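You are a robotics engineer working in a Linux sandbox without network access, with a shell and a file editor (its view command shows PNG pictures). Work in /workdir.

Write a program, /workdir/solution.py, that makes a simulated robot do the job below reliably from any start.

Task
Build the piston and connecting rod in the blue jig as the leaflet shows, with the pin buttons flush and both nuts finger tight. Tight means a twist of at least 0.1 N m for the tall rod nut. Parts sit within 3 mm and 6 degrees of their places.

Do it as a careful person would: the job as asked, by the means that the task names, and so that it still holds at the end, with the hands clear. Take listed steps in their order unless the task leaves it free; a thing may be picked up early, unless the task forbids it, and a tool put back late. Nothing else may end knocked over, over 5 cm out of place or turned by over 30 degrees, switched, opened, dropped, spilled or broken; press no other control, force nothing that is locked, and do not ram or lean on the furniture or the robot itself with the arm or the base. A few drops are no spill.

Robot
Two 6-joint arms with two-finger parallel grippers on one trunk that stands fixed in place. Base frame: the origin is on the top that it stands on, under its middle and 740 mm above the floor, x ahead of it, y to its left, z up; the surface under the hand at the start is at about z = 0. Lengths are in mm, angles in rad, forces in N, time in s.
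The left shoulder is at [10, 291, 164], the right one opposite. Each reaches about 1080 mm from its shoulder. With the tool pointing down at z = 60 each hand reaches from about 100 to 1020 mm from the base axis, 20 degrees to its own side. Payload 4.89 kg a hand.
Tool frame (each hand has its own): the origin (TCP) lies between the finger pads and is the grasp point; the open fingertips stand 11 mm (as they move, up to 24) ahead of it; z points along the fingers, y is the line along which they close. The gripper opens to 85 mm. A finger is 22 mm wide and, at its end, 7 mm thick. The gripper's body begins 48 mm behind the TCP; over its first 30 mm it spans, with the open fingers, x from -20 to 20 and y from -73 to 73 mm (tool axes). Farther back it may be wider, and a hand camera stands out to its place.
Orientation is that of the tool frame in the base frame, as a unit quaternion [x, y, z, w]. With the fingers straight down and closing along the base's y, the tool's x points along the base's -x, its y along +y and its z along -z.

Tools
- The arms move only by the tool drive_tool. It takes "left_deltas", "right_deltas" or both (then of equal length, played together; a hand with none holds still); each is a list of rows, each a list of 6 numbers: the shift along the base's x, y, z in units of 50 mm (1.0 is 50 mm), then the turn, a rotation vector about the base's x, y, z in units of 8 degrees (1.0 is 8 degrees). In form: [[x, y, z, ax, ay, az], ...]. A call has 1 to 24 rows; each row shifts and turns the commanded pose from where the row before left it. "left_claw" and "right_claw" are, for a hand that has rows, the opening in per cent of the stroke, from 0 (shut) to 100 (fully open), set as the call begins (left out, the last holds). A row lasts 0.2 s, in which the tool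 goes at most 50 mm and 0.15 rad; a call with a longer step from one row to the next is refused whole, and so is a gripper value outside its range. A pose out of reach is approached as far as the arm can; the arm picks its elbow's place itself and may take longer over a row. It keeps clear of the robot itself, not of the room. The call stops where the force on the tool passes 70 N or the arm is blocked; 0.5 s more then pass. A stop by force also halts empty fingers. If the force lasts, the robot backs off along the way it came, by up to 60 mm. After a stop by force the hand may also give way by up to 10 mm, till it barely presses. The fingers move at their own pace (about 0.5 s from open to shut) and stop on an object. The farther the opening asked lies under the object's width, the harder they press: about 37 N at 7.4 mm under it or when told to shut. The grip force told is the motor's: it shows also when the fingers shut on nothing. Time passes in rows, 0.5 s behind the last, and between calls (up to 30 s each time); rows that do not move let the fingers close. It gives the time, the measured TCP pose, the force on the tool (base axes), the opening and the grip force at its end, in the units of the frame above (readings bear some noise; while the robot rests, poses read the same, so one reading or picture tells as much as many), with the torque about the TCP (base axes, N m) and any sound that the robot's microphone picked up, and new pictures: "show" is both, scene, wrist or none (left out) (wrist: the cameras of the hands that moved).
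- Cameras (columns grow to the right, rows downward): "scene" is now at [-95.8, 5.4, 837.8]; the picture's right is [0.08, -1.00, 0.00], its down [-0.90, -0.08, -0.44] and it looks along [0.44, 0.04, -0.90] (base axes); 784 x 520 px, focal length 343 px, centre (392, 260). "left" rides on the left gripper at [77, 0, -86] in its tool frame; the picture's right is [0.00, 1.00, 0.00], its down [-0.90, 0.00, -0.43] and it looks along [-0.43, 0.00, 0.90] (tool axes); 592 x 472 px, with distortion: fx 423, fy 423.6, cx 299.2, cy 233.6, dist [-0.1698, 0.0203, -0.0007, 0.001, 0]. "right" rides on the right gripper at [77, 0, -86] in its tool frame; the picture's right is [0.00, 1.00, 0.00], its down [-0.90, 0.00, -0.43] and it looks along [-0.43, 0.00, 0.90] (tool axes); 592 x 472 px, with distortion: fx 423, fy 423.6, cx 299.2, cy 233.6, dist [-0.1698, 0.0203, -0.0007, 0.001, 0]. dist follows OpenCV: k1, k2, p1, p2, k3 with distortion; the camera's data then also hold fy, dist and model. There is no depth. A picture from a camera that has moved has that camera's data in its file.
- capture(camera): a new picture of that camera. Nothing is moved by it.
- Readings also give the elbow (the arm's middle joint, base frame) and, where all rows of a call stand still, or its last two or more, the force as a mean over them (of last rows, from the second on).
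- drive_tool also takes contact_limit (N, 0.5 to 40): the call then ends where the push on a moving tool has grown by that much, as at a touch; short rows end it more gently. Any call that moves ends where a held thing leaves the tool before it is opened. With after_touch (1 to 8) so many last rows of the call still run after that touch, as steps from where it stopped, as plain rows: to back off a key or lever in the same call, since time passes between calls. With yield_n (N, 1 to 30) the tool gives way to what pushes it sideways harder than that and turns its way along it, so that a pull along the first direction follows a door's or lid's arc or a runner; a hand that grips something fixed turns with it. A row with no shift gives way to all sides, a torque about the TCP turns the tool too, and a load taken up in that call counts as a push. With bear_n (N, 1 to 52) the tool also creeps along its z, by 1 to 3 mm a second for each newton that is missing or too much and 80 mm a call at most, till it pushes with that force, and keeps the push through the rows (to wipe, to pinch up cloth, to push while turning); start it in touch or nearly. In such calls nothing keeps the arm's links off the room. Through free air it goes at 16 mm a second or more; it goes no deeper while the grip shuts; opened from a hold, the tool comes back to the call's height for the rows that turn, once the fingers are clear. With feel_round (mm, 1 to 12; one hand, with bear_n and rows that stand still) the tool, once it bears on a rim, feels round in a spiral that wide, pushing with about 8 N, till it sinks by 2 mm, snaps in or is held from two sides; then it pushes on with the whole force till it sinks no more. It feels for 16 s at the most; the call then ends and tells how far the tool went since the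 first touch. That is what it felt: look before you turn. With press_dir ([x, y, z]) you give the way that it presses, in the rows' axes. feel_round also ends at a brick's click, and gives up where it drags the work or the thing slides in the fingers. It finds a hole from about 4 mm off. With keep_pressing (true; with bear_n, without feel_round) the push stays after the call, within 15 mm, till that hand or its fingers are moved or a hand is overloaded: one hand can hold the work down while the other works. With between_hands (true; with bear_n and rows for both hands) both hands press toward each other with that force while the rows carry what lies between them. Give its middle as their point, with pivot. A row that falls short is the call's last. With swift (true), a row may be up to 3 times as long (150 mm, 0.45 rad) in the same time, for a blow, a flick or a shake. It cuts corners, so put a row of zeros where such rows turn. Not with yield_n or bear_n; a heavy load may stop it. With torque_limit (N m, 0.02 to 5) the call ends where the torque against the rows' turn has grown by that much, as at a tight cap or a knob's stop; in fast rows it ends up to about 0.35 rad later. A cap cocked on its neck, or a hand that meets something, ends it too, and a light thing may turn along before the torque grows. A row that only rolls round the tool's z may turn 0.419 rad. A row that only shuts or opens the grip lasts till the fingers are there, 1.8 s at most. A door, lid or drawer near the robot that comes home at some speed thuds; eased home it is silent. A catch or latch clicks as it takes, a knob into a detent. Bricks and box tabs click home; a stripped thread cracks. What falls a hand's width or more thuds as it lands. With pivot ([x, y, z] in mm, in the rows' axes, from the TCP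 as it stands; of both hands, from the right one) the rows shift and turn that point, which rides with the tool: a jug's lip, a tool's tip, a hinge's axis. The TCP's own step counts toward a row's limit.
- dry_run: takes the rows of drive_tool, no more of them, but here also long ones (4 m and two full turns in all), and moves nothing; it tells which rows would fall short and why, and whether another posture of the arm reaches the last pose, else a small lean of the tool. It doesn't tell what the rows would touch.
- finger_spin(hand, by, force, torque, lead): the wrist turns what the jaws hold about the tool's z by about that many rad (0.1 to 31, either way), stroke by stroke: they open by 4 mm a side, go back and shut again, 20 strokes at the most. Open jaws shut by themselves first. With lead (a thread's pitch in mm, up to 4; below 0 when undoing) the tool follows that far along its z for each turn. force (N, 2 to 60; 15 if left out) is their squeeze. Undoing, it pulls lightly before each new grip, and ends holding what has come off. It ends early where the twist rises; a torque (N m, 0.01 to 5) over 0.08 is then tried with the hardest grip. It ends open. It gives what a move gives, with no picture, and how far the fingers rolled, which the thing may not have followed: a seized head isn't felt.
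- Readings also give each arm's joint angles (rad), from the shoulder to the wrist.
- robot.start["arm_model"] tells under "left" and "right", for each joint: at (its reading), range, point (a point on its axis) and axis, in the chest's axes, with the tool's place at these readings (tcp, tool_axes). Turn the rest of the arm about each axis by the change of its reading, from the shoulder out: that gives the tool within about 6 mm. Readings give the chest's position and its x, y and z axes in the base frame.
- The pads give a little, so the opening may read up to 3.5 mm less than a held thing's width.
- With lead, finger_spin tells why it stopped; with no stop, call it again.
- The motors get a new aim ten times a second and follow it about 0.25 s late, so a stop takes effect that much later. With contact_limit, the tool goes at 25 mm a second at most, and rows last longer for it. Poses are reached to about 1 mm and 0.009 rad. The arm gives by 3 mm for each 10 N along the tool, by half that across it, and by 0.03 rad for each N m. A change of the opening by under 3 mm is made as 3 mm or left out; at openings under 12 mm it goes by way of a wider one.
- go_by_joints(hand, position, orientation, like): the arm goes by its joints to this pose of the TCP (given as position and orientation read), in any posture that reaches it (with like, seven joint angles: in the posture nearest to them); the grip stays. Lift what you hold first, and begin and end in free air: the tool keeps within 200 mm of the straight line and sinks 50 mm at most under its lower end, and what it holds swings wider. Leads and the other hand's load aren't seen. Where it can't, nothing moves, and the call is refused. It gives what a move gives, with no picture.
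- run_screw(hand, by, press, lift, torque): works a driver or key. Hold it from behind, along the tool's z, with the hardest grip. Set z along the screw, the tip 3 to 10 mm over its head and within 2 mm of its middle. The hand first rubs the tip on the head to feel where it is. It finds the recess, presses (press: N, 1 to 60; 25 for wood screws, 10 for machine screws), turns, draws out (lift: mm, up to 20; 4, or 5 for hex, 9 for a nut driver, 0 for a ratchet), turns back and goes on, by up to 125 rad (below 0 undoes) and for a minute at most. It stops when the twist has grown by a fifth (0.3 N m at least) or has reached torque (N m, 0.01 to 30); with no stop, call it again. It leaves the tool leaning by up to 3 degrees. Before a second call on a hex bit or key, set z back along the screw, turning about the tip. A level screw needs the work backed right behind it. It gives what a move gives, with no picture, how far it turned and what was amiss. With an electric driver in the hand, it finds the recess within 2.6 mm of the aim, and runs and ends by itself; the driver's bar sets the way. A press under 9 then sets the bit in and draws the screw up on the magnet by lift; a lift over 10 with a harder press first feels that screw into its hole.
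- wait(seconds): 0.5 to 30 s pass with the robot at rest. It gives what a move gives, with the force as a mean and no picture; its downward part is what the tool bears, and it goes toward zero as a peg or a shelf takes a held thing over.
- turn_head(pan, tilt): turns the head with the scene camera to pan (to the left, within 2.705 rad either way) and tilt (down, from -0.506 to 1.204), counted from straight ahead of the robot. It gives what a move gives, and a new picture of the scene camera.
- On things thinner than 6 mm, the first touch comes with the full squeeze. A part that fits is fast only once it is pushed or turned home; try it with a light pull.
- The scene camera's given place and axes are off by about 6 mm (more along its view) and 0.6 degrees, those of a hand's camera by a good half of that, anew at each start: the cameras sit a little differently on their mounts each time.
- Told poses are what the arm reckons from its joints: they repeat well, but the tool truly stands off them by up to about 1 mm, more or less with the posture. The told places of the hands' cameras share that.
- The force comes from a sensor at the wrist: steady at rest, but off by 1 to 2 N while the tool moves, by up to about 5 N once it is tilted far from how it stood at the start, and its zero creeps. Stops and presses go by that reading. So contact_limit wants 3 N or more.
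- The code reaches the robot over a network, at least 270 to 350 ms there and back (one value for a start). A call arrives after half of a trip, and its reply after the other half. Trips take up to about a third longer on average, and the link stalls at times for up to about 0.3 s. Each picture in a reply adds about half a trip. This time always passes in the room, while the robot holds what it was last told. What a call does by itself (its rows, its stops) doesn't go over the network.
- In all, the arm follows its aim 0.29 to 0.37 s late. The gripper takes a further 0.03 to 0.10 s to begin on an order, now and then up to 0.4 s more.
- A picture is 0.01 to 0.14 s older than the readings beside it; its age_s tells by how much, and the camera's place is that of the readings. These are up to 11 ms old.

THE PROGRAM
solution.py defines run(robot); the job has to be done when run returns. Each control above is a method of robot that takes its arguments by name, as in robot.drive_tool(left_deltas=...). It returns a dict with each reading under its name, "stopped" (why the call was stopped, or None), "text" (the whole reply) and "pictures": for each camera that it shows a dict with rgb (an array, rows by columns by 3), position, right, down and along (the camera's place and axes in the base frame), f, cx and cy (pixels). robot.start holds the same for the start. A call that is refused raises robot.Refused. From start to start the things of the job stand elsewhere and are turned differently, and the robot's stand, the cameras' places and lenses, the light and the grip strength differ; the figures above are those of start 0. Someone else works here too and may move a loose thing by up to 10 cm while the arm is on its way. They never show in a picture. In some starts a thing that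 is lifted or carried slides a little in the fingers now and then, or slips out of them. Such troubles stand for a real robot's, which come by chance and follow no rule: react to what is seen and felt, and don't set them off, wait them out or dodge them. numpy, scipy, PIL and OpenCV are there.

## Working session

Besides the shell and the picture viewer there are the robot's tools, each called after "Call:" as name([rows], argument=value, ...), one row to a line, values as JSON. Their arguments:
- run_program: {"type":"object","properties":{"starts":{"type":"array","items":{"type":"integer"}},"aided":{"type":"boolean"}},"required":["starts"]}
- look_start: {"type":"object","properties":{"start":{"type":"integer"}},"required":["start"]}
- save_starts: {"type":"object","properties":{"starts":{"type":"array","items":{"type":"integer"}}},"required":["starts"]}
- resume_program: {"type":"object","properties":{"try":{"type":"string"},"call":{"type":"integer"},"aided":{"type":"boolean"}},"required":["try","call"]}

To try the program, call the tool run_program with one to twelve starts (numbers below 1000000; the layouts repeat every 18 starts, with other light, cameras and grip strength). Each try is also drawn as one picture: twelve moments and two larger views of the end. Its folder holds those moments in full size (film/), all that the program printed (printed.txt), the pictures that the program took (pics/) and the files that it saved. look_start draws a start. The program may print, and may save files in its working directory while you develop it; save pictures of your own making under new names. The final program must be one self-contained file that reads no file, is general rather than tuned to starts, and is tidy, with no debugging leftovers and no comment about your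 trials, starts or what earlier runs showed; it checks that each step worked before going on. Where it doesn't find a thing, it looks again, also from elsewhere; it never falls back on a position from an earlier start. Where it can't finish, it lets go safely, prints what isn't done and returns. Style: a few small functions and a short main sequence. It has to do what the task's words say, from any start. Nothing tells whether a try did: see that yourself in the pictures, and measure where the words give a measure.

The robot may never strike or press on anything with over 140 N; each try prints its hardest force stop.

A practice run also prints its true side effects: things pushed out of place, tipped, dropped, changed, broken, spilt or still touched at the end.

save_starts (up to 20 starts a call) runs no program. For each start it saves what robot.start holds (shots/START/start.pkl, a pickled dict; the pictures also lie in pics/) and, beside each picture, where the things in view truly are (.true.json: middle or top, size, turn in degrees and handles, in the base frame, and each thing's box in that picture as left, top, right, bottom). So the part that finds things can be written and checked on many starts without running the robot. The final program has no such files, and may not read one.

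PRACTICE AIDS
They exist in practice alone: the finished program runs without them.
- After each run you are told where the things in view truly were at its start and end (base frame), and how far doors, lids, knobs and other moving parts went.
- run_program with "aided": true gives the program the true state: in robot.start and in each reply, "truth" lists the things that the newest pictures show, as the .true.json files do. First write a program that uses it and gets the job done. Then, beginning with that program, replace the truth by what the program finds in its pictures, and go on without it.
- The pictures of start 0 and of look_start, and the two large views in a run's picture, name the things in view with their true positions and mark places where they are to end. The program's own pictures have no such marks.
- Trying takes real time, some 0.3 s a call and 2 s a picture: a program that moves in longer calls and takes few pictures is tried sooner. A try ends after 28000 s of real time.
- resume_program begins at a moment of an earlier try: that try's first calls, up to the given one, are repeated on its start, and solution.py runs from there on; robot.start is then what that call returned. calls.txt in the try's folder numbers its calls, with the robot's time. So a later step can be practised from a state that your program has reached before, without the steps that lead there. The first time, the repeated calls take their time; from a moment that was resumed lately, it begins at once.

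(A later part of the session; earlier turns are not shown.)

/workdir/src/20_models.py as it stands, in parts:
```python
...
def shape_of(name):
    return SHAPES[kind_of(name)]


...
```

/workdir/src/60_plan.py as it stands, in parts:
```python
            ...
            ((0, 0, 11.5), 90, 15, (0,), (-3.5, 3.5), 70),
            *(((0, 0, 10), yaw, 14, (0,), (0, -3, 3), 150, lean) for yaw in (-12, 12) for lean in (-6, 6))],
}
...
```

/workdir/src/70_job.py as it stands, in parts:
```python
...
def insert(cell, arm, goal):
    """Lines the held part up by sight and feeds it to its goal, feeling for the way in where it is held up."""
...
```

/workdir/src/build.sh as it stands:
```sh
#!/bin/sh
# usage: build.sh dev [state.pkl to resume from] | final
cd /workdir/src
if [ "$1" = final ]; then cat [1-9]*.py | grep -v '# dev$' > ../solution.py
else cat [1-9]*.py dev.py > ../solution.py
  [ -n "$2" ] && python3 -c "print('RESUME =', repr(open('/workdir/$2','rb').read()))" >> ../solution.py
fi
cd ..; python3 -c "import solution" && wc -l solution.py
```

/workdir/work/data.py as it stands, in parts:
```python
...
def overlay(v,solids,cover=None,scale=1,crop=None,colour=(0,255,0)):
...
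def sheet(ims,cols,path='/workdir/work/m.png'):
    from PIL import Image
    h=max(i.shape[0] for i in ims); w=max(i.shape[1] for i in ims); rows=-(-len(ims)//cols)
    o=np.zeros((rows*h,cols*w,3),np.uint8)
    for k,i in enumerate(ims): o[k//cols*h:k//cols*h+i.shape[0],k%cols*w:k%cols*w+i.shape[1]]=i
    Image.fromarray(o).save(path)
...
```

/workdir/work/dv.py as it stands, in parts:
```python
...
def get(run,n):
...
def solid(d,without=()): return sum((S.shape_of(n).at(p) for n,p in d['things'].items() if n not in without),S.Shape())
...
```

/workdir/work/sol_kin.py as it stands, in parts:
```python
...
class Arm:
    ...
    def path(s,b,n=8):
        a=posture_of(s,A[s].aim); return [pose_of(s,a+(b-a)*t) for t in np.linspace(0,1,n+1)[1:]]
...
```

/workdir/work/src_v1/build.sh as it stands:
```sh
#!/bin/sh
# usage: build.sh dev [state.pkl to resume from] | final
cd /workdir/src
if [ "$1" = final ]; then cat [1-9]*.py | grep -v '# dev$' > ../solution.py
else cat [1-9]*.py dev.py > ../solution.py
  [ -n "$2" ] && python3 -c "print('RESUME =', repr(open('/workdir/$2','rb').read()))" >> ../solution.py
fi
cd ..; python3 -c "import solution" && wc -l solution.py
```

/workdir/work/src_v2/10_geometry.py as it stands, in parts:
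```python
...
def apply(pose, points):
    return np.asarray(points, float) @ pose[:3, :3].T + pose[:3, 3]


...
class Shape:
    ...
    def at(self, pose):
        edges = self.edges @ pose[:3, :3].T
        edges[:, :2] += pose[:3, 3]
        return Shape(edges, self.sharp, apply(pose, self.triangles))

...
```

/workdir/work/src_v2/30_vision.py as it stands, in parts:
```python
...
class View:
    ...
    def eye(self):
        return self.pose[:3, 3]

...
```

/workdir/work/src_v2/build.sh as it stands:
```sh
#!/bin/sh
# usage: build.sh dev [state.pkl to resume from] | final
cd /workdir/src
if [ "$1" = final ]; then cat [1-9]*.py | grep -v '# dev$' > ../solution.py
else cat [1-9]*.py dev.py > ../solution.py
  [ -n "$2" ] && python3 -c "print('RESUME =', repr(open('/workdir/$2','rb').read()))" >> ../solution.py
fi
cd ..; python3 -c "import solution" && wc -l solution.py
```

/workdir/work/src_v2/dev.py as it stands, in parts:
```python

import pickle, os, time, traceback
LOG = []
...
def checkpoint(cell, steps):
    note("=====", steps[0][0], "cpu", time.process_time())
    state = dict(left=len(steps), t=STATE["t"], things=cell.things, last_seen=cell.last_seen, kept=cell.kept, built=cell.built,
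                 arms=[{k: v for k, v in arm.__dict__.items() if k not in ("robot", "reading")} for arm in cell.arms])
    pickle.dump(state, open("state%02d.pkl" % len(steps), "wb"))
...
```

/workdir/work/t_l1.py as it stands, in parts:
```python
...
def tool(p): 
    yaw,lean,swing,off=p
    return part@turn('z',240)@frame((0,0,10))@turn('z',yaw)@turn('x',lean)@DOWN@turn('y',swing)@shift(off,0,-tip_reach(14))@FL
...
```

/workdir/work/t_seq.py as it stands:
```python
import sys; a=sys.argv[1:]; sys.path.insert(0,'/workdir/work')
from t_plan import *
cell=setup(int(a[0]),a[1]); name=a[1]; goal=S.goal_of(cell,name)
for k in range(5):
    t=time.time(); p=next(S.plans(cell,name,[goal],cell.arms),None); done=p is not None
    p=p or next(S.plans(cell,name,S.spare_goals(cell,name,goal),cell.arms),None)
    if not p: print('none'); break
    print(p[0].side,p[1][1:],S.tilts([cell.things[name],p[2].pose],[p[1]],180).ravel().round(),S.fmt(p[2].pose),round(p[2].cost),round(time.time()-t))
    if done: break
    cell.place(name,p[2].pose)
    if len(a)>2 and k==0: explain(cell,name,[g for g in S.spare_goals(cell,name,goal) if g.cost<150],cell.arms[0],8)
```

```bash
cd /workdir; python3 - <<'E'
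import sys; sys.path.insert(0,'/workdir/work'); from sub import sub
sub('60_plan.py','(0,), (0, -3, 3), 150, lean) for yaw in (-12, 12) for lean in (-6, 6))],','(0,), (-3, 3), 150, lean) for yaw in (-12, 12) for lean in (-2, 2))],')
E
src/build.sh dev; cd work; export OMP_NUM_THREADS=1 OPENBLAS_NUM_THREADS=1;  python3 t_plan.py 1 "second nut" 0 3 spare;  python3 t_seq.py 1 "second nut"
```

```text
1843 solution.py
[102.5 -12.8 8.6 | 71.9 -79.9 -69.4]
plan ('right', '[-7.4 23.3 6.6 | 48.1 63.1 -59.6]', (14, 28, 153), '[326.2 -3.5 8.6 | 95.5 25.6 22.2]', np.float64(308.8952115866604)) 6.264353275299072
272
c163 tot 517 w 14 21 tilt 19 [93.6 -4.1 30.7 | 161.6 -10.8 -11.7] src 0.9 dst 0.8 [np.float64(1.4), np.float64(-0.4), np.float64(4.5)]
c163 tot 515 w 14 21 tilt 18 [93.6 -4.4 30.7 | 162.0 -16.4 -10.8] src 0.8 dst 1.1 [np.float64(1.6), np.float64(2.1), np.float64(7.2)]
c153 tot 505 w 14 28 tilt 18 [93.6 -4.4 30.7 | 162.0 -16.4 -10.8] src 0.5 dst 1.1 [np.float64(1.6), np.float64(2.1), np.float64(4.5)]
right (14, 28, 153) [18. 18.] [326.2 -3.5 8.6 | 95.5 25.6 22.2] 309 5
right (15, 29, 73.5) [53. 45.] [330.0 -10.0 0.0 | 0.0 0.0 0.0] 63 1
right (13, 27, 17.5) [0. 0.] [147.4 -29.0 178.3 | 0.0 0.0 -30.0] 0 11
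```

```bash
cd /workdir; python3 - <<'E'
import sys; sys.path.insert(0,'/workdir/work'); from sub import sub
sub('dev.py','"cpu", time.process_time())','"cpu", time.process_time(), "MB", resource.getrusage(resource.RUSAGE_SELF).ru_maxrss // 1024, time.strftime("%H:%M"))')
sub('dev.py','import pickle, os,','import resource, pickle, os,')
E
src/build.sh dev
```

```text
1843 solution.py
```

Call:
run_program(starts=[19,20,23,25,26,30], aided=true)

```text
start 19: the program ran to its end; ended at 287 s after 109 calls; force stops 0; side effects: none; picture: runs/020_start19/film.png
truly, at the start (base frame, mm): new piston middle [286.0, -147.0, 24.0], turned 133.0 degrees; connecting rod middle [21.0, -158.0, 80.0], turned 87.0 degrees; gudgeon pin middle [205.0, -339.0, 38.0], turned 75.0 degrees; bearing shell middle [197.0, 229.0, 32.0], turned 61.0 degrees; crankpin gauge middle [168.0, 176.0, 44.0], turned 61.0 degrees; bearing shell middle [223.0, 277.0, 24.0], turned 61.0 degrees; rod cap middle [312.0, 190.0, 30.0], turned 161.0 degrees; tall rod nut middle [300.0, 3.0, 8.0], turned -30.0 degrees
truly, at the end (base frame, mm): new piston middle [286.0, -147.0, 24.0], turned 133.0 degrees; connecting rod middle [21.0, -158.0, 80.0], turned 87.0 degrees; bearing shell middle [197.0, 229.0, 32.0], turned 61.0 degrees; crankpin gauge middle [168.0, 176.0, 44.0], turned 61.0 degrees; bearing shell middle [223.0, 277.0, 24.0], turned 61.0 degrees; rod cap middle [312.0, 190.0, 30.0], turned 161.0 degrees; tall rod nut middle [300.0, 3.0, 8.0], turned -30.0 degrees
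Stopped, as the second nut was not found. Not done: finding the things, piston, rod, pin, pin buttons, lower shell, gauge, upper shell, cap, first nut, second nut, pressing the buttons flush again.

start 20: the program ran to its end; ended at 1062 s after 398 calls; force stops 0; side effects: none; picture: runs/020_start20/film.png
truly, at the start (base frame, mm): new piston middle [304.0, -27.0, 24.0], turned -26.0 degrees; connecting rod middle [163.0, -109.0, 80.0], turned 79.0 degrees; gudgeon pin middle [290.0, -243.0, 38.0], turned 95.0 degrees; bearing shell middle [207.0, 325.0, 32.0], turned 77.0 degrees; crankpin gauge middle [194.0, 266.0, 44.0], turned 77.0 degrees; bearing shell middle [219.0, 378.0, 24.0], turned 77.0 degrees; rod cap middle [180.0, 187.0, 18.0], turned 173.0 degrees; tall rod nut middle [46.0, 80.0, 8.0], turned 29.0 degrees; tall rod nut middle [260.0, 265.0, 20.0], turned 40.0 degrees; blue tappet holder middle [225.0, 832.0, 8.0], turned 90.0 degrees
truly, at the end (base frame, mm): new piston middle [178.0, 70.0, 60.0], turned -90.0 degrees; connecting rod middle [178.0, 70.0, 117.0], turned 90.0 degrees; gudgeon pin middle [178.0, 70.0, 63.0], turned 90.0 degrees; pin button middle [178.0, 50.0, 63.0], turned 180.0 degrees; bearing shell middle [177.0, 70.0, 139.0], turned 90.0 degrees; crankpin gauge middle [178.0, 70.0, 150.0], turned 90.0 degrees; bearing shell middle [180.0, 70.0, 162.0], turned 90.0 degrees; rod cap middle [178.0, 70.0, 169.0], turned 90.0 degrees; tall rod nut middle [150.0, 70.0, 179.0], turned 37.0 degrees; tall rod nut middle [207.0, 70.0, 178.0], turned 42.0 degrees; rod rack middle [163.0, -109.0, 51.0], turned 79.0 degrees; bearing board middle [249.0, 310.0, 24.0], turned 77.0 degrees; leaflet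 middle [-180.0, 29.0, 133.0], turned 95.0 degrees; pin board middle [264.0, -248.0, 24.0], turned 96.0 degrees
Setback: the second nut binds
Setback: the left arm has no way out
Setback: the left arm has no way out
Setback: the left arm has no way out
Setback: the left arm has no way out
Setback: the left arm has no way out
Setback: the left arm has no way out
Setback: the left arm has no way out
Setback: the left arm has no way out
Setback: the left arm has no way out
Setback: the left arm has no way out
Setback: the left arm has no way out
Stopped, as all attempts failed. Not done: second nut, pressing the buttons flush again.
Setback: the left arm has no way out
Setback: the left arm has no way out
Setback: the left arm has no way out
Setback: the left arm has no way out
Setback: the left arm has no way out
Setback: the left arm has no way out
Setback: the left arm has no way out
Setback: the left arm has no way out
Setback: the left arm has no way out
Setback: the left arm has no way out
Setback: the left arm has no way out
Setback: the left arm has no way out
The hands could not be taken clear.

start 23: the program crashed; ended at 565 s after 270 calls; force stops 0; side effects: none; picture: runs/020_start23/film.png
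truly, at the start (base frame, mm): new piston middle [54.0, 191.0, 24.0], turned -127.0 degrees; connecting rod middle [165.0, 136.0, 80.0], turned -84.0 degrees; gudgeon pin middle [191.0, 311.0, 38.0], turned -63.0 degrees; bearing shell middle [283.0, -280.0, 32.0], turned -85.0 degrees; crankpin gauge middle [277.0, -220.0, 44.0], turned -85.0 degrees; bearing shell middle [288.0, -335.0, 24.0], turned -85.0 degrees; rod cap middle [369.0, -367.0, 10.0], turned 58.0 degrees; tall rod nut middle [114.0, -99.0, 8.0], turned -126.0 degrees; tall rod nut middle [63.0, -286.0, 8.0], turned 90.0 degrees; leaflet middle [498.0, -55.0, 133.0], turned -105.0 degrees
truly, at the end (base frame, mm): new piston middle [172.0, -21.0, 60.0], turned -91.0 degrees; connecting rod middle [172.0, -20.0, 117.0], turned -90.0 degrees; gudgeon pin middle [172.0, -23.0, 63.0], turned -91.0 degrees; pin button middle [172.0, -5.0, 63.0], turned 0.0 degrees; pin button middle [169.0, -148.0, 9.0], turned 52.0 degrees; bearing shell middle [282.0, -280.0, 32.0], turned -85.0 degrees; crankpin gauge middle [277.0, -220.0, 44.0], turned -85.0 degrees; tall rod nut middle [114.0, -99.0, 8.0], turned -126.0 degrees; tall rod nut middle [63.0, -286.0, 8.0], turned 90.0 degrees; bearing board middle [237.0, -279.0, 24.0], turned -85.0 degrees; rod rack middle [165.0, 136.0, 51.0], turned -84.0 degrees; leaflet middle [498.0, -55.0, 133.0], turned -105.0 degrees
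Setback: the second button is not in its place
Traceback (most recent call last):
  File "solution.py", line 1765, in run
    persist(cell, *steps[0][1:])
    ~~~~~~~^^^^^^^^^^^^^^^^^^^^^
  File "solution.py", line 1735, in persist
    if step(cell, *parts):
       ~~~~^^^^^^^^^^^^^^
  File "solution.py", line 1626, in fit_buttons
    if not (install(cell, "first button") and install(cell, "second button", [far], lambda: press(cell, -1))):
                                              ~~~~~~~^^^^^^^^^^^^^^^^^^^^^^^^^^^^^^^^^^^^^^^^^^^^^^^^^^^^^^^
  File "solution.py", line 1559, in install
    arm = fetch(cell, name, arms, prepare)
  File "solution.py", line 1539, in fetch
    if any(plans(cell, name, [goal], arms)):
       ~~~^^^^^^^^^^^^^^^^^^^^^^^^^^^^^^^^^
  File "solution.py", line 1290, in plans
    putting = goal_costs(part, goals, [grasp for _, grasp in taking]).T
              ~~~~~~~~~~^^^^^^^^^^^^^^^^^^^^^^^^^^^^^^^^^^^^^^^^^^^^^
  File "solution.py", line 1256, in goal_costs
    return (tilts([goal.pose for goal in goals], grasps, most)
            ~~~~~^^^^^^^^^^^^^^^^^^^^^^^^^^^^^^^^^^^^^^^^^^^^^
  File "solution.py", line 1246, in tilts
    x, y, z, height = np.einsum("mi,nij->jmn", np.array(parts)[:, 2], [grasp.pose for grasp in grasps])
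                      ~~~~~~~~~^^^^^^^^^^^^^^^^^^^^^^^^^^^^^^^^^^^^^^^^^^^^^^^^^^^^^^^^^^^^^^^^^^^^^^^^
ValueError: einstein sum subscripts string contains too many subscripts for operand 1

start 25: the program crashed; ended at 651 s after 297 calls; force stops 0; side effects: none; picture: runs/020_start25/film.png
truly, at the start (base frame, mm): new piston middle [406.0, -26.0, 24.0], turned -57.0 degrees; connecting rod middle [360.0, 136.0, 80.0], turned -69.0 degrees; gudgeon pin middle [197.0, 313.0, 38.0], turned -64.0 degrees; pin button middle [321.0, -191.0, 38.0], turned 86.0 degrees; bearing shell middle [416.0, -270.0, 32.0], turned -93.0 degrees; crankpin gauge middle [420.0, -210.0, 44.0], turned -93.0 degrees; bearing shell middle [413.0, -324.0, 24.0], turned -93.0 degrees; rod cap middle [334.0, -132.0, 24.0], turned -153.0 degrees; tall rod nut middle [318.0, -48.0, 18.0], turned -35.0 degrees; tall rod nut middle [165.0, -33.0, 8.0], turned -109.0 degrees; bearing board middle [371.0, -262.0, 24.0], turned -93.0 degrees; leaflet middle [623.0, 23.0, 133.0], turned -97.0 degrees; rod rack middle [360.0, 136.0, 51.0], turned -69.0 degrees
truly, at the end (base frame, mm): new piston middle [272.0, -20.0, 60.0], turned -91.0 degrees; connecting rod middle [272.0, -20.0, 117.0], turned -90.0 degrees; gudgeon pin middle [272.0, -22.0, 63.0], turned 89.0 degrees; pin button middle [272.0, -3.0, 63.0], turned -179.0 degrees; pin button middle [254.0, -116.0, 9.0], turned 111.0 degrees; rod cap middle [334.0, -132.0, 24.0], turned -153.0 degrees; tall rod nut middle [318.0, -48.0, 18.0], turned -35.0 degrees; tall rod nut middle [165.0, -33.0, 8.0], turned -109.0 degrees; bearing board middle [371.0, -262.0, 24.0], turned -93.0 degrees; rod rack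 middle [360.0, 136.0, 51.0], turned -69.0 degrees; leaflet middle [623.0, 23.0, 133.0], turned -97.0 degrees
Setback: the piston is not where it was
Setback: the second button is not in its place
Setback: the second button cannot be taken
Setback: the second button cannot be taken
Setback: the second button cannot be taken
Setback: the second button is not in its place
Setback: the second button cannot be taken
Traceback (most recent call last):
  File "solution.py", line 1765, in run
    persist(cell, *steps[0][1:])
    ~~~~~~~^^^^^^^^^^^^^^^^^^^^^
  File "solution.py", line 1735, in persist
    if step(cell, *parts):
       ~~~~^^^^^^^^^^^^^^
  File "solution.py", line 1626, in fit_buttons
    if not (install(cell, "first button") and install(cell, "second button", [far], lambda: press(cell, -1))):
                                              ~~~~~~~^^^^^^^^^^^^^^^^^^^^^^^^^^^^^^^^^^^^^^^^^^^^^^^^^^^^^^^
  File "solution.py", line 1559, in install
    arm = fetch(cell, name, arms, prepare)
  File "solution.py", line 1539, in fetch
    if any(plans(cell, name, [goal], arms)):
       ~~~^^^^^^^^^^^^^^^^^^^^^^^^^^^^^^^^^
  File "solution.py", line 1290, in plans
    putting = goal_costs(part, goals, [grasp for _, grasp in taking]).T
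              ~~~~~~~~~~^^^^^^^^^^^^^^^^^^^^^^^^^^^^^^^^^^^^^^^^^^^^^
  File "solution.py", line 1256, in goal_costs
    return (tilts([goal.pose for goal in goals], grasps, most)
            ~~~~~^^^^^^^^^^^^^^^^^^^^^^^^^^^^^^^^^^^^^^^^^^^^^
  File "solution.py", line 1246, in tilts
    x, y, z, height = np.einsum("mi,nij->jmn", np.array(parts)[:, 2], [grasp.pose for grasp in grasps])
                      ~~~~~~~~~^^^^^^^^^^^^^^^^^^^^^^^^^^^^^^^^^^^^^^^^^^^^^^^^^^^^^^^^^^^^^^^^^^^^^^^^
ValueError: einstein sum subscripts string contains too many subscripts for operand 1

start 26: the program ran to its end; ended at 1044 s after 414 calls; force stops 0; side effects: none; picture: runs/020_start26/film.png
truly, at the start (base frame, mm): new piston middle [408.0, 103.0, 24.0], turned 49.0 degrees; connecting rod middle [176.0, 213.0, 80.0], turned -113.0 degrees; gudgeon pin middle [354.0, 254.0, 38.0], turned -96.0 degrees; pin button middle [411.0, 241.0, 38.0], turned 84.0 degrees; bearing shell middle [212.0, -197.0, 32.0], turned -81.0 degrees; crankpin gauge middle [203.0, -137.0, 44.0], turned -81.0 degrees; bearing shell middle [220.0, -251.0, 24.0], turned -81.0 degrees; rod cap middle [144.0, -53.0, 18.0], turned 73.0 degrees; tall rod nut middle [146.0, -139.0, 20.0], turned -32.0 degrees; tall rod nut middle [379.0, -169.0, 8.0], turned 49.0 degrees; leaflet middle [589.0, 89.0, 133.0], turned -94.0 degrees; pin board middle [382.0, 252.0, 24.0], turned -96.0 degrees
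truly, at the end (base frame, mm): new piston middle [222.0, 30.0, 60.0], turned 90.0 degrees; connecting rod middle [222.0, 30.0, 117.0], turned -91.0 degrees; pin button middle [222.0, 47.0, 63.0], turned -1.0 degrees; bearing shell middle [222.0, 30.0, 162.0], turned -91.0 degrees; rod cap middle [222.0, 30.0, 169.0], turned 90.0 degrees; tall rod nut middle [193.0, 30.0, 178.0], turned -81.0 degrees; tall rod nut middle [250.0, 30.0, 178.0], turned 37.0 degrees

start 30: the program crashed; ended at 479 s after 217 calls; force stops 0; side effects: none; picture: runs/020_start30/film.png
truly, at the start (base frame, mm): new piston middle [458.0, 214.0, 24.0], turned 92.0 degrees; connecting rod middle [294.0, 87.0, 80.0], turned -101.0 degrees; gudgeon pin middle [184.0, 248.0, 38.0], turned -90.0 degrees; bearing shell middle [286.0, -311.0, 32.0], turned -91.0 degrees; crankpin gauge middle [287.0, -251.0, 44.0], turned -91.0 degrees; bearing shell middle [285.0, -366.0, 24.0], turned -91.0 degrees; rod cap middle [312.0, -456.0, 18.0], turned -32.0 degrees; tall rod nut middle [139.0, -64.0, 7.0], turned 92.0 degrees; tall rod nut middle [327.0, -46.0, 8.0], turned -133.0 degrees; leaflet middle [550.0, -61.0, 133.0], turned -94.0 degrees; rod rack middle [294.0, 87.0, 51.0], turned -101.0 degrees
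truly, at the end (base frame, mm): new piston middle [222.0, -71.0, 60.0], turned 91.0 degrees; connecting rod middle [222.0, -70.0, 117.0], turned -90.0 degrees; gudgeon pin middle [222.0, -67.0, 63.0], turned 91.0 degrees; pin button middle [216.0, 4.0, 6.0], turned -75.0 degrees; pin button middle [215.0, -185.0, 9.0], turned 66.0 degrees; bearing shell middle [286.0, -311.0, 32.0], turned -91.0 degrees; crankpin gauge middle [287.0, -251.0, 44.0], turned -91.0 degrees; tall rod nut middle [139.0, -64.0, 7.0], turned 92.0 degrees; tall rod nut middle [327.0, -46.0, 8.0], turned -133.0 degrees; bearing board middle [241.0, -305.0, 24.0], turned -91.0 degrees; rod rack middle [294.0, 87.0, 51.0], turned -101.0 degrees; leaflet middle [550.0, -61.0, 133.0], turned -94.0 degrees; pin board middle [212.0, 248.0, 24.0], turned -90.0 degrees
Setback: the left arm did not get there (it fell short)
Setback: the second button is not in its place
Traceback (most recent call last):
  File "solution.py", line 1765, in run
    persist(cell, *steps[0][1:])
    ~~~~~~~^^^^^^^^^^^^^^^^^^^^^
  File "solution.py", line 1735, in persist
    if step(cell, *parts):
       ~~~~^^^^^^^^^^^^^^
  File "solution.py", line 1626, in fit_buttons
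    if not (install(cell, "first button") and install(cell, "second button", [far], lambda: press(cell, -1))):
                                              ~~~~~~~^^^^^^^^^^^^^^^^^^^^^^^^^^^^^^^^^^^^^^^^^^^^^^^^^^^^^^^
  File "solution.py", line 1559, in install
    arm = fetch(cell, name, arms, prepare)
  File "solution.py", line 1539, in fetch
    if any(plans(cell, name, [goal], arms)):
       ~~~^^^^^^^^^^^^^^^^^^^^^^^^^^^^^^^^^
  File "solution.py", line 1290, in plans
    putting = goal_costs(part, goals, [grasp for _, grasp in taking]).T
              ~~~~~~~~~~^^^^^^^^^^^^^^^^^^^^^^^^^^^^^^^^^^^^^^^^^^^^^
  File "solution.py", line 1256, in goal_costs
    return (tilts([goal.pose for goal in goals], grasps, most)
            ~~~~~^^^^^^^^^^^^^^^^^^^^^^^^^^^^^^^^^^^^^^^^^^^^^
  File "solution.py", line 1246, in tilts
    x, y, z, height = np.einsum("mi,nij->jmn", np.array(parts)[:, 2], [grasp.pose for grasp in grasps])
                      ~~~~~~~~~^^^^^^^^^^^^^^^^^^^^^^^^^^^^^^^^^^^^^^^^^^^^^^^^^^^^^^^^^^^^^^^^^^^^^^^^
ValueError: einstein sum subscripts string contains too many subscripts for operand 1
```

```bash
cd /workdir; grep "=====" runs/020_start26/log.txt | cut -c1-100; for s in 23; do echo "--- $s"; sed -n '/===== pin /,$p' runs/020_start$s/log.txt | cut -c1-230; done
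```

```text
   0.0 ===== finding the things cpu 0.81 MB 89 19:39
 112.1 ===== piston cpu 90.37 MB 389 19:44
 178.0 ===== rod cpu 96.06 MB 389 19:45
 217.5 ===== pin cpu 101.37 MB 389 19:47
 303.5 ===== pin buttons cpu 111.03 MB 389 19:50
 441.6 ===== lower shell cpu 130.05 MB 389 19:55
 498.0 ===== gauge cpu 146.96 MB 389 19:56
 539.4 ===== upper shell cpu 153.97 MB 490 19:58
 582.0 ===== cap cpu 163.03 MB 490 19:59
 631.6 ===== first nut cpu 177.45 MB 491 20:01
 809.0 ===== second nut cpu 199.75 MB 552 20:06
 987.9 ===== pressing the buttons flush again cpu 224.58 MB 585 20:11
--- 23
 219.9 ===== pin cpu 100.33 MB 395 19:46
 237.1 take pin right [-0.0 -21.5 15.5 | 127.3 127.3 -0.0] 28 7 (0.00 0.00)
 237.1 pic 23 right
 237.1 confirm pin board [-0.4 0.1 -0.2 | 0.0 -0.0 0.2] 0.72
 237.1 confirm pin [-0.0 0.3 -0.0 | 0.0 -0.0 -0.1] 0.55
 253.7 pic 24 right TRUE-belief (-0.31 0.13 0.65) tilt 2 yaw -89.00
 253.7 in hand pin (0.02 2.2 -2.7 -1.7 0.01 0.16) -> (0.11 0.17 2.0) 0.56
 253.7 sighted piston [0.0 -0.6 0.1 | 0.0 0.0 0.0] 0.79
 259.2 insert pin 0.05 (0.60 1.1 3.1)
 263.2 pic 25 right
 263.2 sighted piston [-0.3 0.1 0.1 | 0.0 -0.0 1.0] 0.72
 263.2 inspect pin [-0.0 0.0 -0.0 | 0.0 0.0 0.0] 0.00
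 270.3 pic 26 right
 270.3 locate pin [139.0 104.1 17.0 | 0.4 0.4 96.5] 0.66
 277.6 pic 27 right
 284.8 pic 28 right
 284.8 closely pin [172.3 0.5 62.5 | -0.3 6.0 -176.4] 0.67
 308.8 press -1 [-0.0 -19.4 18.5 | -115.2 115.2 22.4] -1.29 (1.3 3.5 1.3) False
 311.4 ===== pin buttons cpu 111.27 MB 395 19:50
 323.9 take first button left [-8.7 -7.8 15.1 | -110.4 110.4 -29.6] 28 8.50 (30.2 0.00)
 323.9 pic 29 left
 323.9 confirm pin board [0.9 1.0 0.1 | -0.0 -0.0 -0.2] 0.77
 323.9 confirm first button [-0.2 -0.1 -0.0 | 0.0 0.0 0.0] 0.71
 345.0 pic 30 left TRUE-belief (-0.10 1.6 -0.35) tilt 90 yaw -180.00
 345.0 in hand first button (0.00 -3.8 -4.4 0.87 -0.00 -0.10) -> (0.05 -0.09 -0.66) 0.44
 345.0 sighted piston [0.3 1.7 0.1 | -0.0 0.0 0.4] 0.54
 351.8 insert first button -0.01 (-0.90 0.60 0.00)
 355.6 pic 31 left
 355.6 sighted piston [-0.1 1.1 0.0 | -0.0 -0.0 1.3] 0.75
 355.6 inspect first button [0.2 -0.0 0.2 | -0.3 -0.0 -0.1] 0.28
 362.3 pic 32 left
 362.3 locate first button [158.6 89.3 0.0 | 90.0 -0.2 -0.2] 0.60
 367.1 pic 33 left
 373.3 pic 34 left
 373.3 closely first button [160.6 83.8 9.0 | -17.9 -1.8 9.8] 0.42
 387.2 take first button left [-0.0 -12.7 19.0 | -119.3 -119.3 -15.7] 28 28.50 (3.0 15.0)
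 387.2 pic 35 left
 387.2 confirm first button [-1.2 0.1 0.0 | -0.0 0.2 -0.5] 0.44
 407.8 pic 36 left TRUE-belief (0.32 0.04 -0.59) tilt 93 yaw 1.00
 407.8 in hand first button (0.01 0.08 -0.47 1.1 -0.00 0.05) -> (0.02 0.01 -0.37) 0.37
 407.8 sighted piston [0.0 0.3 0.3 | -0.0 -0.0 2.2] 0.76
 412.4 insert first button 0.23 (0.70 0.30 0.50)
 416.7 pic 37 left
 416.7 sighted piston [-0.2 0.4 0.3 | -0.0 0.0 0.9] 0.75
 416.7 inspect first button [0.1 0.1 -0.0 | -0.0 -0.0 0.3] 0.52
 436.0 press -1 [-0.0 -19.4 18.5 | -115.2 115.2 22.4] -1.49 (1.6 4.1 1.5) False
 445.0 take second button right [8.7 -7.8 15.1 | 110.4 -110.4 -29.6] 28 8.50 (30.2 0.00)
 445.0 pic 38 right
 445.0 confirm bearing board [0.3 1.1 0.1 | 0.0 -0.0 0.0] 0.67
 445.0 confirm second button [-0.3 -0.1 0.0 | -0.0 -0.0 -0.1] 0.77
 464.4 pic 39 right TRUE-belief (-0.51 -1.2 0.50) tilt 88 yaw -6.00
 464.4 in hand second button (0.01 4.7 -5.2 -1.9 -0.00 -0.05) -> (0.08 0.15 -0.20) 0.52
 464.4 sighted piston [-0.0 -0.3 0.0 | 0.0 -0.0 0.6] 0.73
 469.1 insert second button 0.10 (0.30 -1.4 -0.60)
 473.3 pic 40 right
 473.3 sighted piston [0.2 0.1 -0.0 | -0.0 -0.0 0.4] 0.78
 473.3 inspect second button [0.1 -0.0 -0.0 | -0.0 -0.0 0.0] 0.21
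 480.0 pic 41 right
 480.0 locate second button [117.7 28.5 11.0 | 89.7 -7.9 -7.9] 0.36
 480.0 closely second button [172.1 -52.6 62.9 | 0.0 -0.0 -0.0] 0
 480.0 locate second button [117.7 28.5 11.0 | 89.7 -7.9 -7.9] 0.36
 480.0 closely second button [172.1 -52.6 62.9 | 0.0 -0.0 -0.0] 0
 487.2 pic 42 right
 492.6 pic 43 right
 497.1 pic 44 right
 500.6 pic 45 right
 500.6 locate second button [173.4 -55.0 63.0 | 0.0 0.0 12.3] 0.59
 510.5 pic 46 right
 518.4 pic 47 right
 518.4 closely second button [172.5 -53.0 64.5 | 1.1 -30.1 -0.2] 0.70
 530.4 press 1 [-0.0 -19.4 18.5 | -115.2 115.2 22.4] -1.26 (-0.10 -4.6 0.70) False
 534.4 pic 48 right [('piston', -21.0), ('on pin', -23.0), ('button', -5.0), ('button', -148.0)]
 534.4 brass (35.9 26.8 22.0) (122.5 102.4 91.8)
 534.4 SETBACK the second button is not in its place
 549.8 pic 49 right
 549.8 locate second button [169.4 -150.9 0.1 | -1.2 127.1 126.2] 0.55
 559.1 pic 50 right
 564.6 pic 51 right
 564.6 closely second button [169.6 -147.5 0.0 | 89.8 -7.9 -7.9] 0.58
```

```bash
cd /workdir; cat > work/crop.py <<'E'
"""crop.py run n,n,.. x,y,z(jig frame) radius_mm [-o] : crops round a point of the jig frame"""
import sys; sys.path.insert(0,'/workdir/work')
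from dv import *
a=sys.argv; ims=[]
for item in a[1].split(';'):
    run,ns=item.split(':')
    for n in map(int,ns.split(',')):
        v,d=get(run,n); c=np.array([float(x) for x in a[2].split(',')])
        J=d['things']['jig']
        if '-w' in a: J=np.eye(4)
        if '-m' in a: c[1]=abs(c[1])*np.sign((np.linalg.inv(J)@v.pose)[1,3])
        c=S.apply(J,c); r=int(float(a[3])*423/np.linalg.norm(v.eye-c)); v.image=v.raw.astype(np.float32)
        sol=solid(d)
        if d['holds']: sol=sol+S.shape_of(d['holds']).at(v.tool@np.linalg.inv(d['grip']))
        im=overlay(v,[sol] if '-o' in a else [],None,170/r,(c,r))[::-1,::-1].copy()
        cv2.putText(im,f'{run[-2:]}:{n}',(5,18),0,0.6,(255,255,0),2); ims.append(im[:340,:340])
sheet(ims,4)
E
python3 work/crop.py "020_start23:24,25,30,31,36,37,39,40,41,46,47,48" 0,30,63 35 -m
```

```text
(no output)
```

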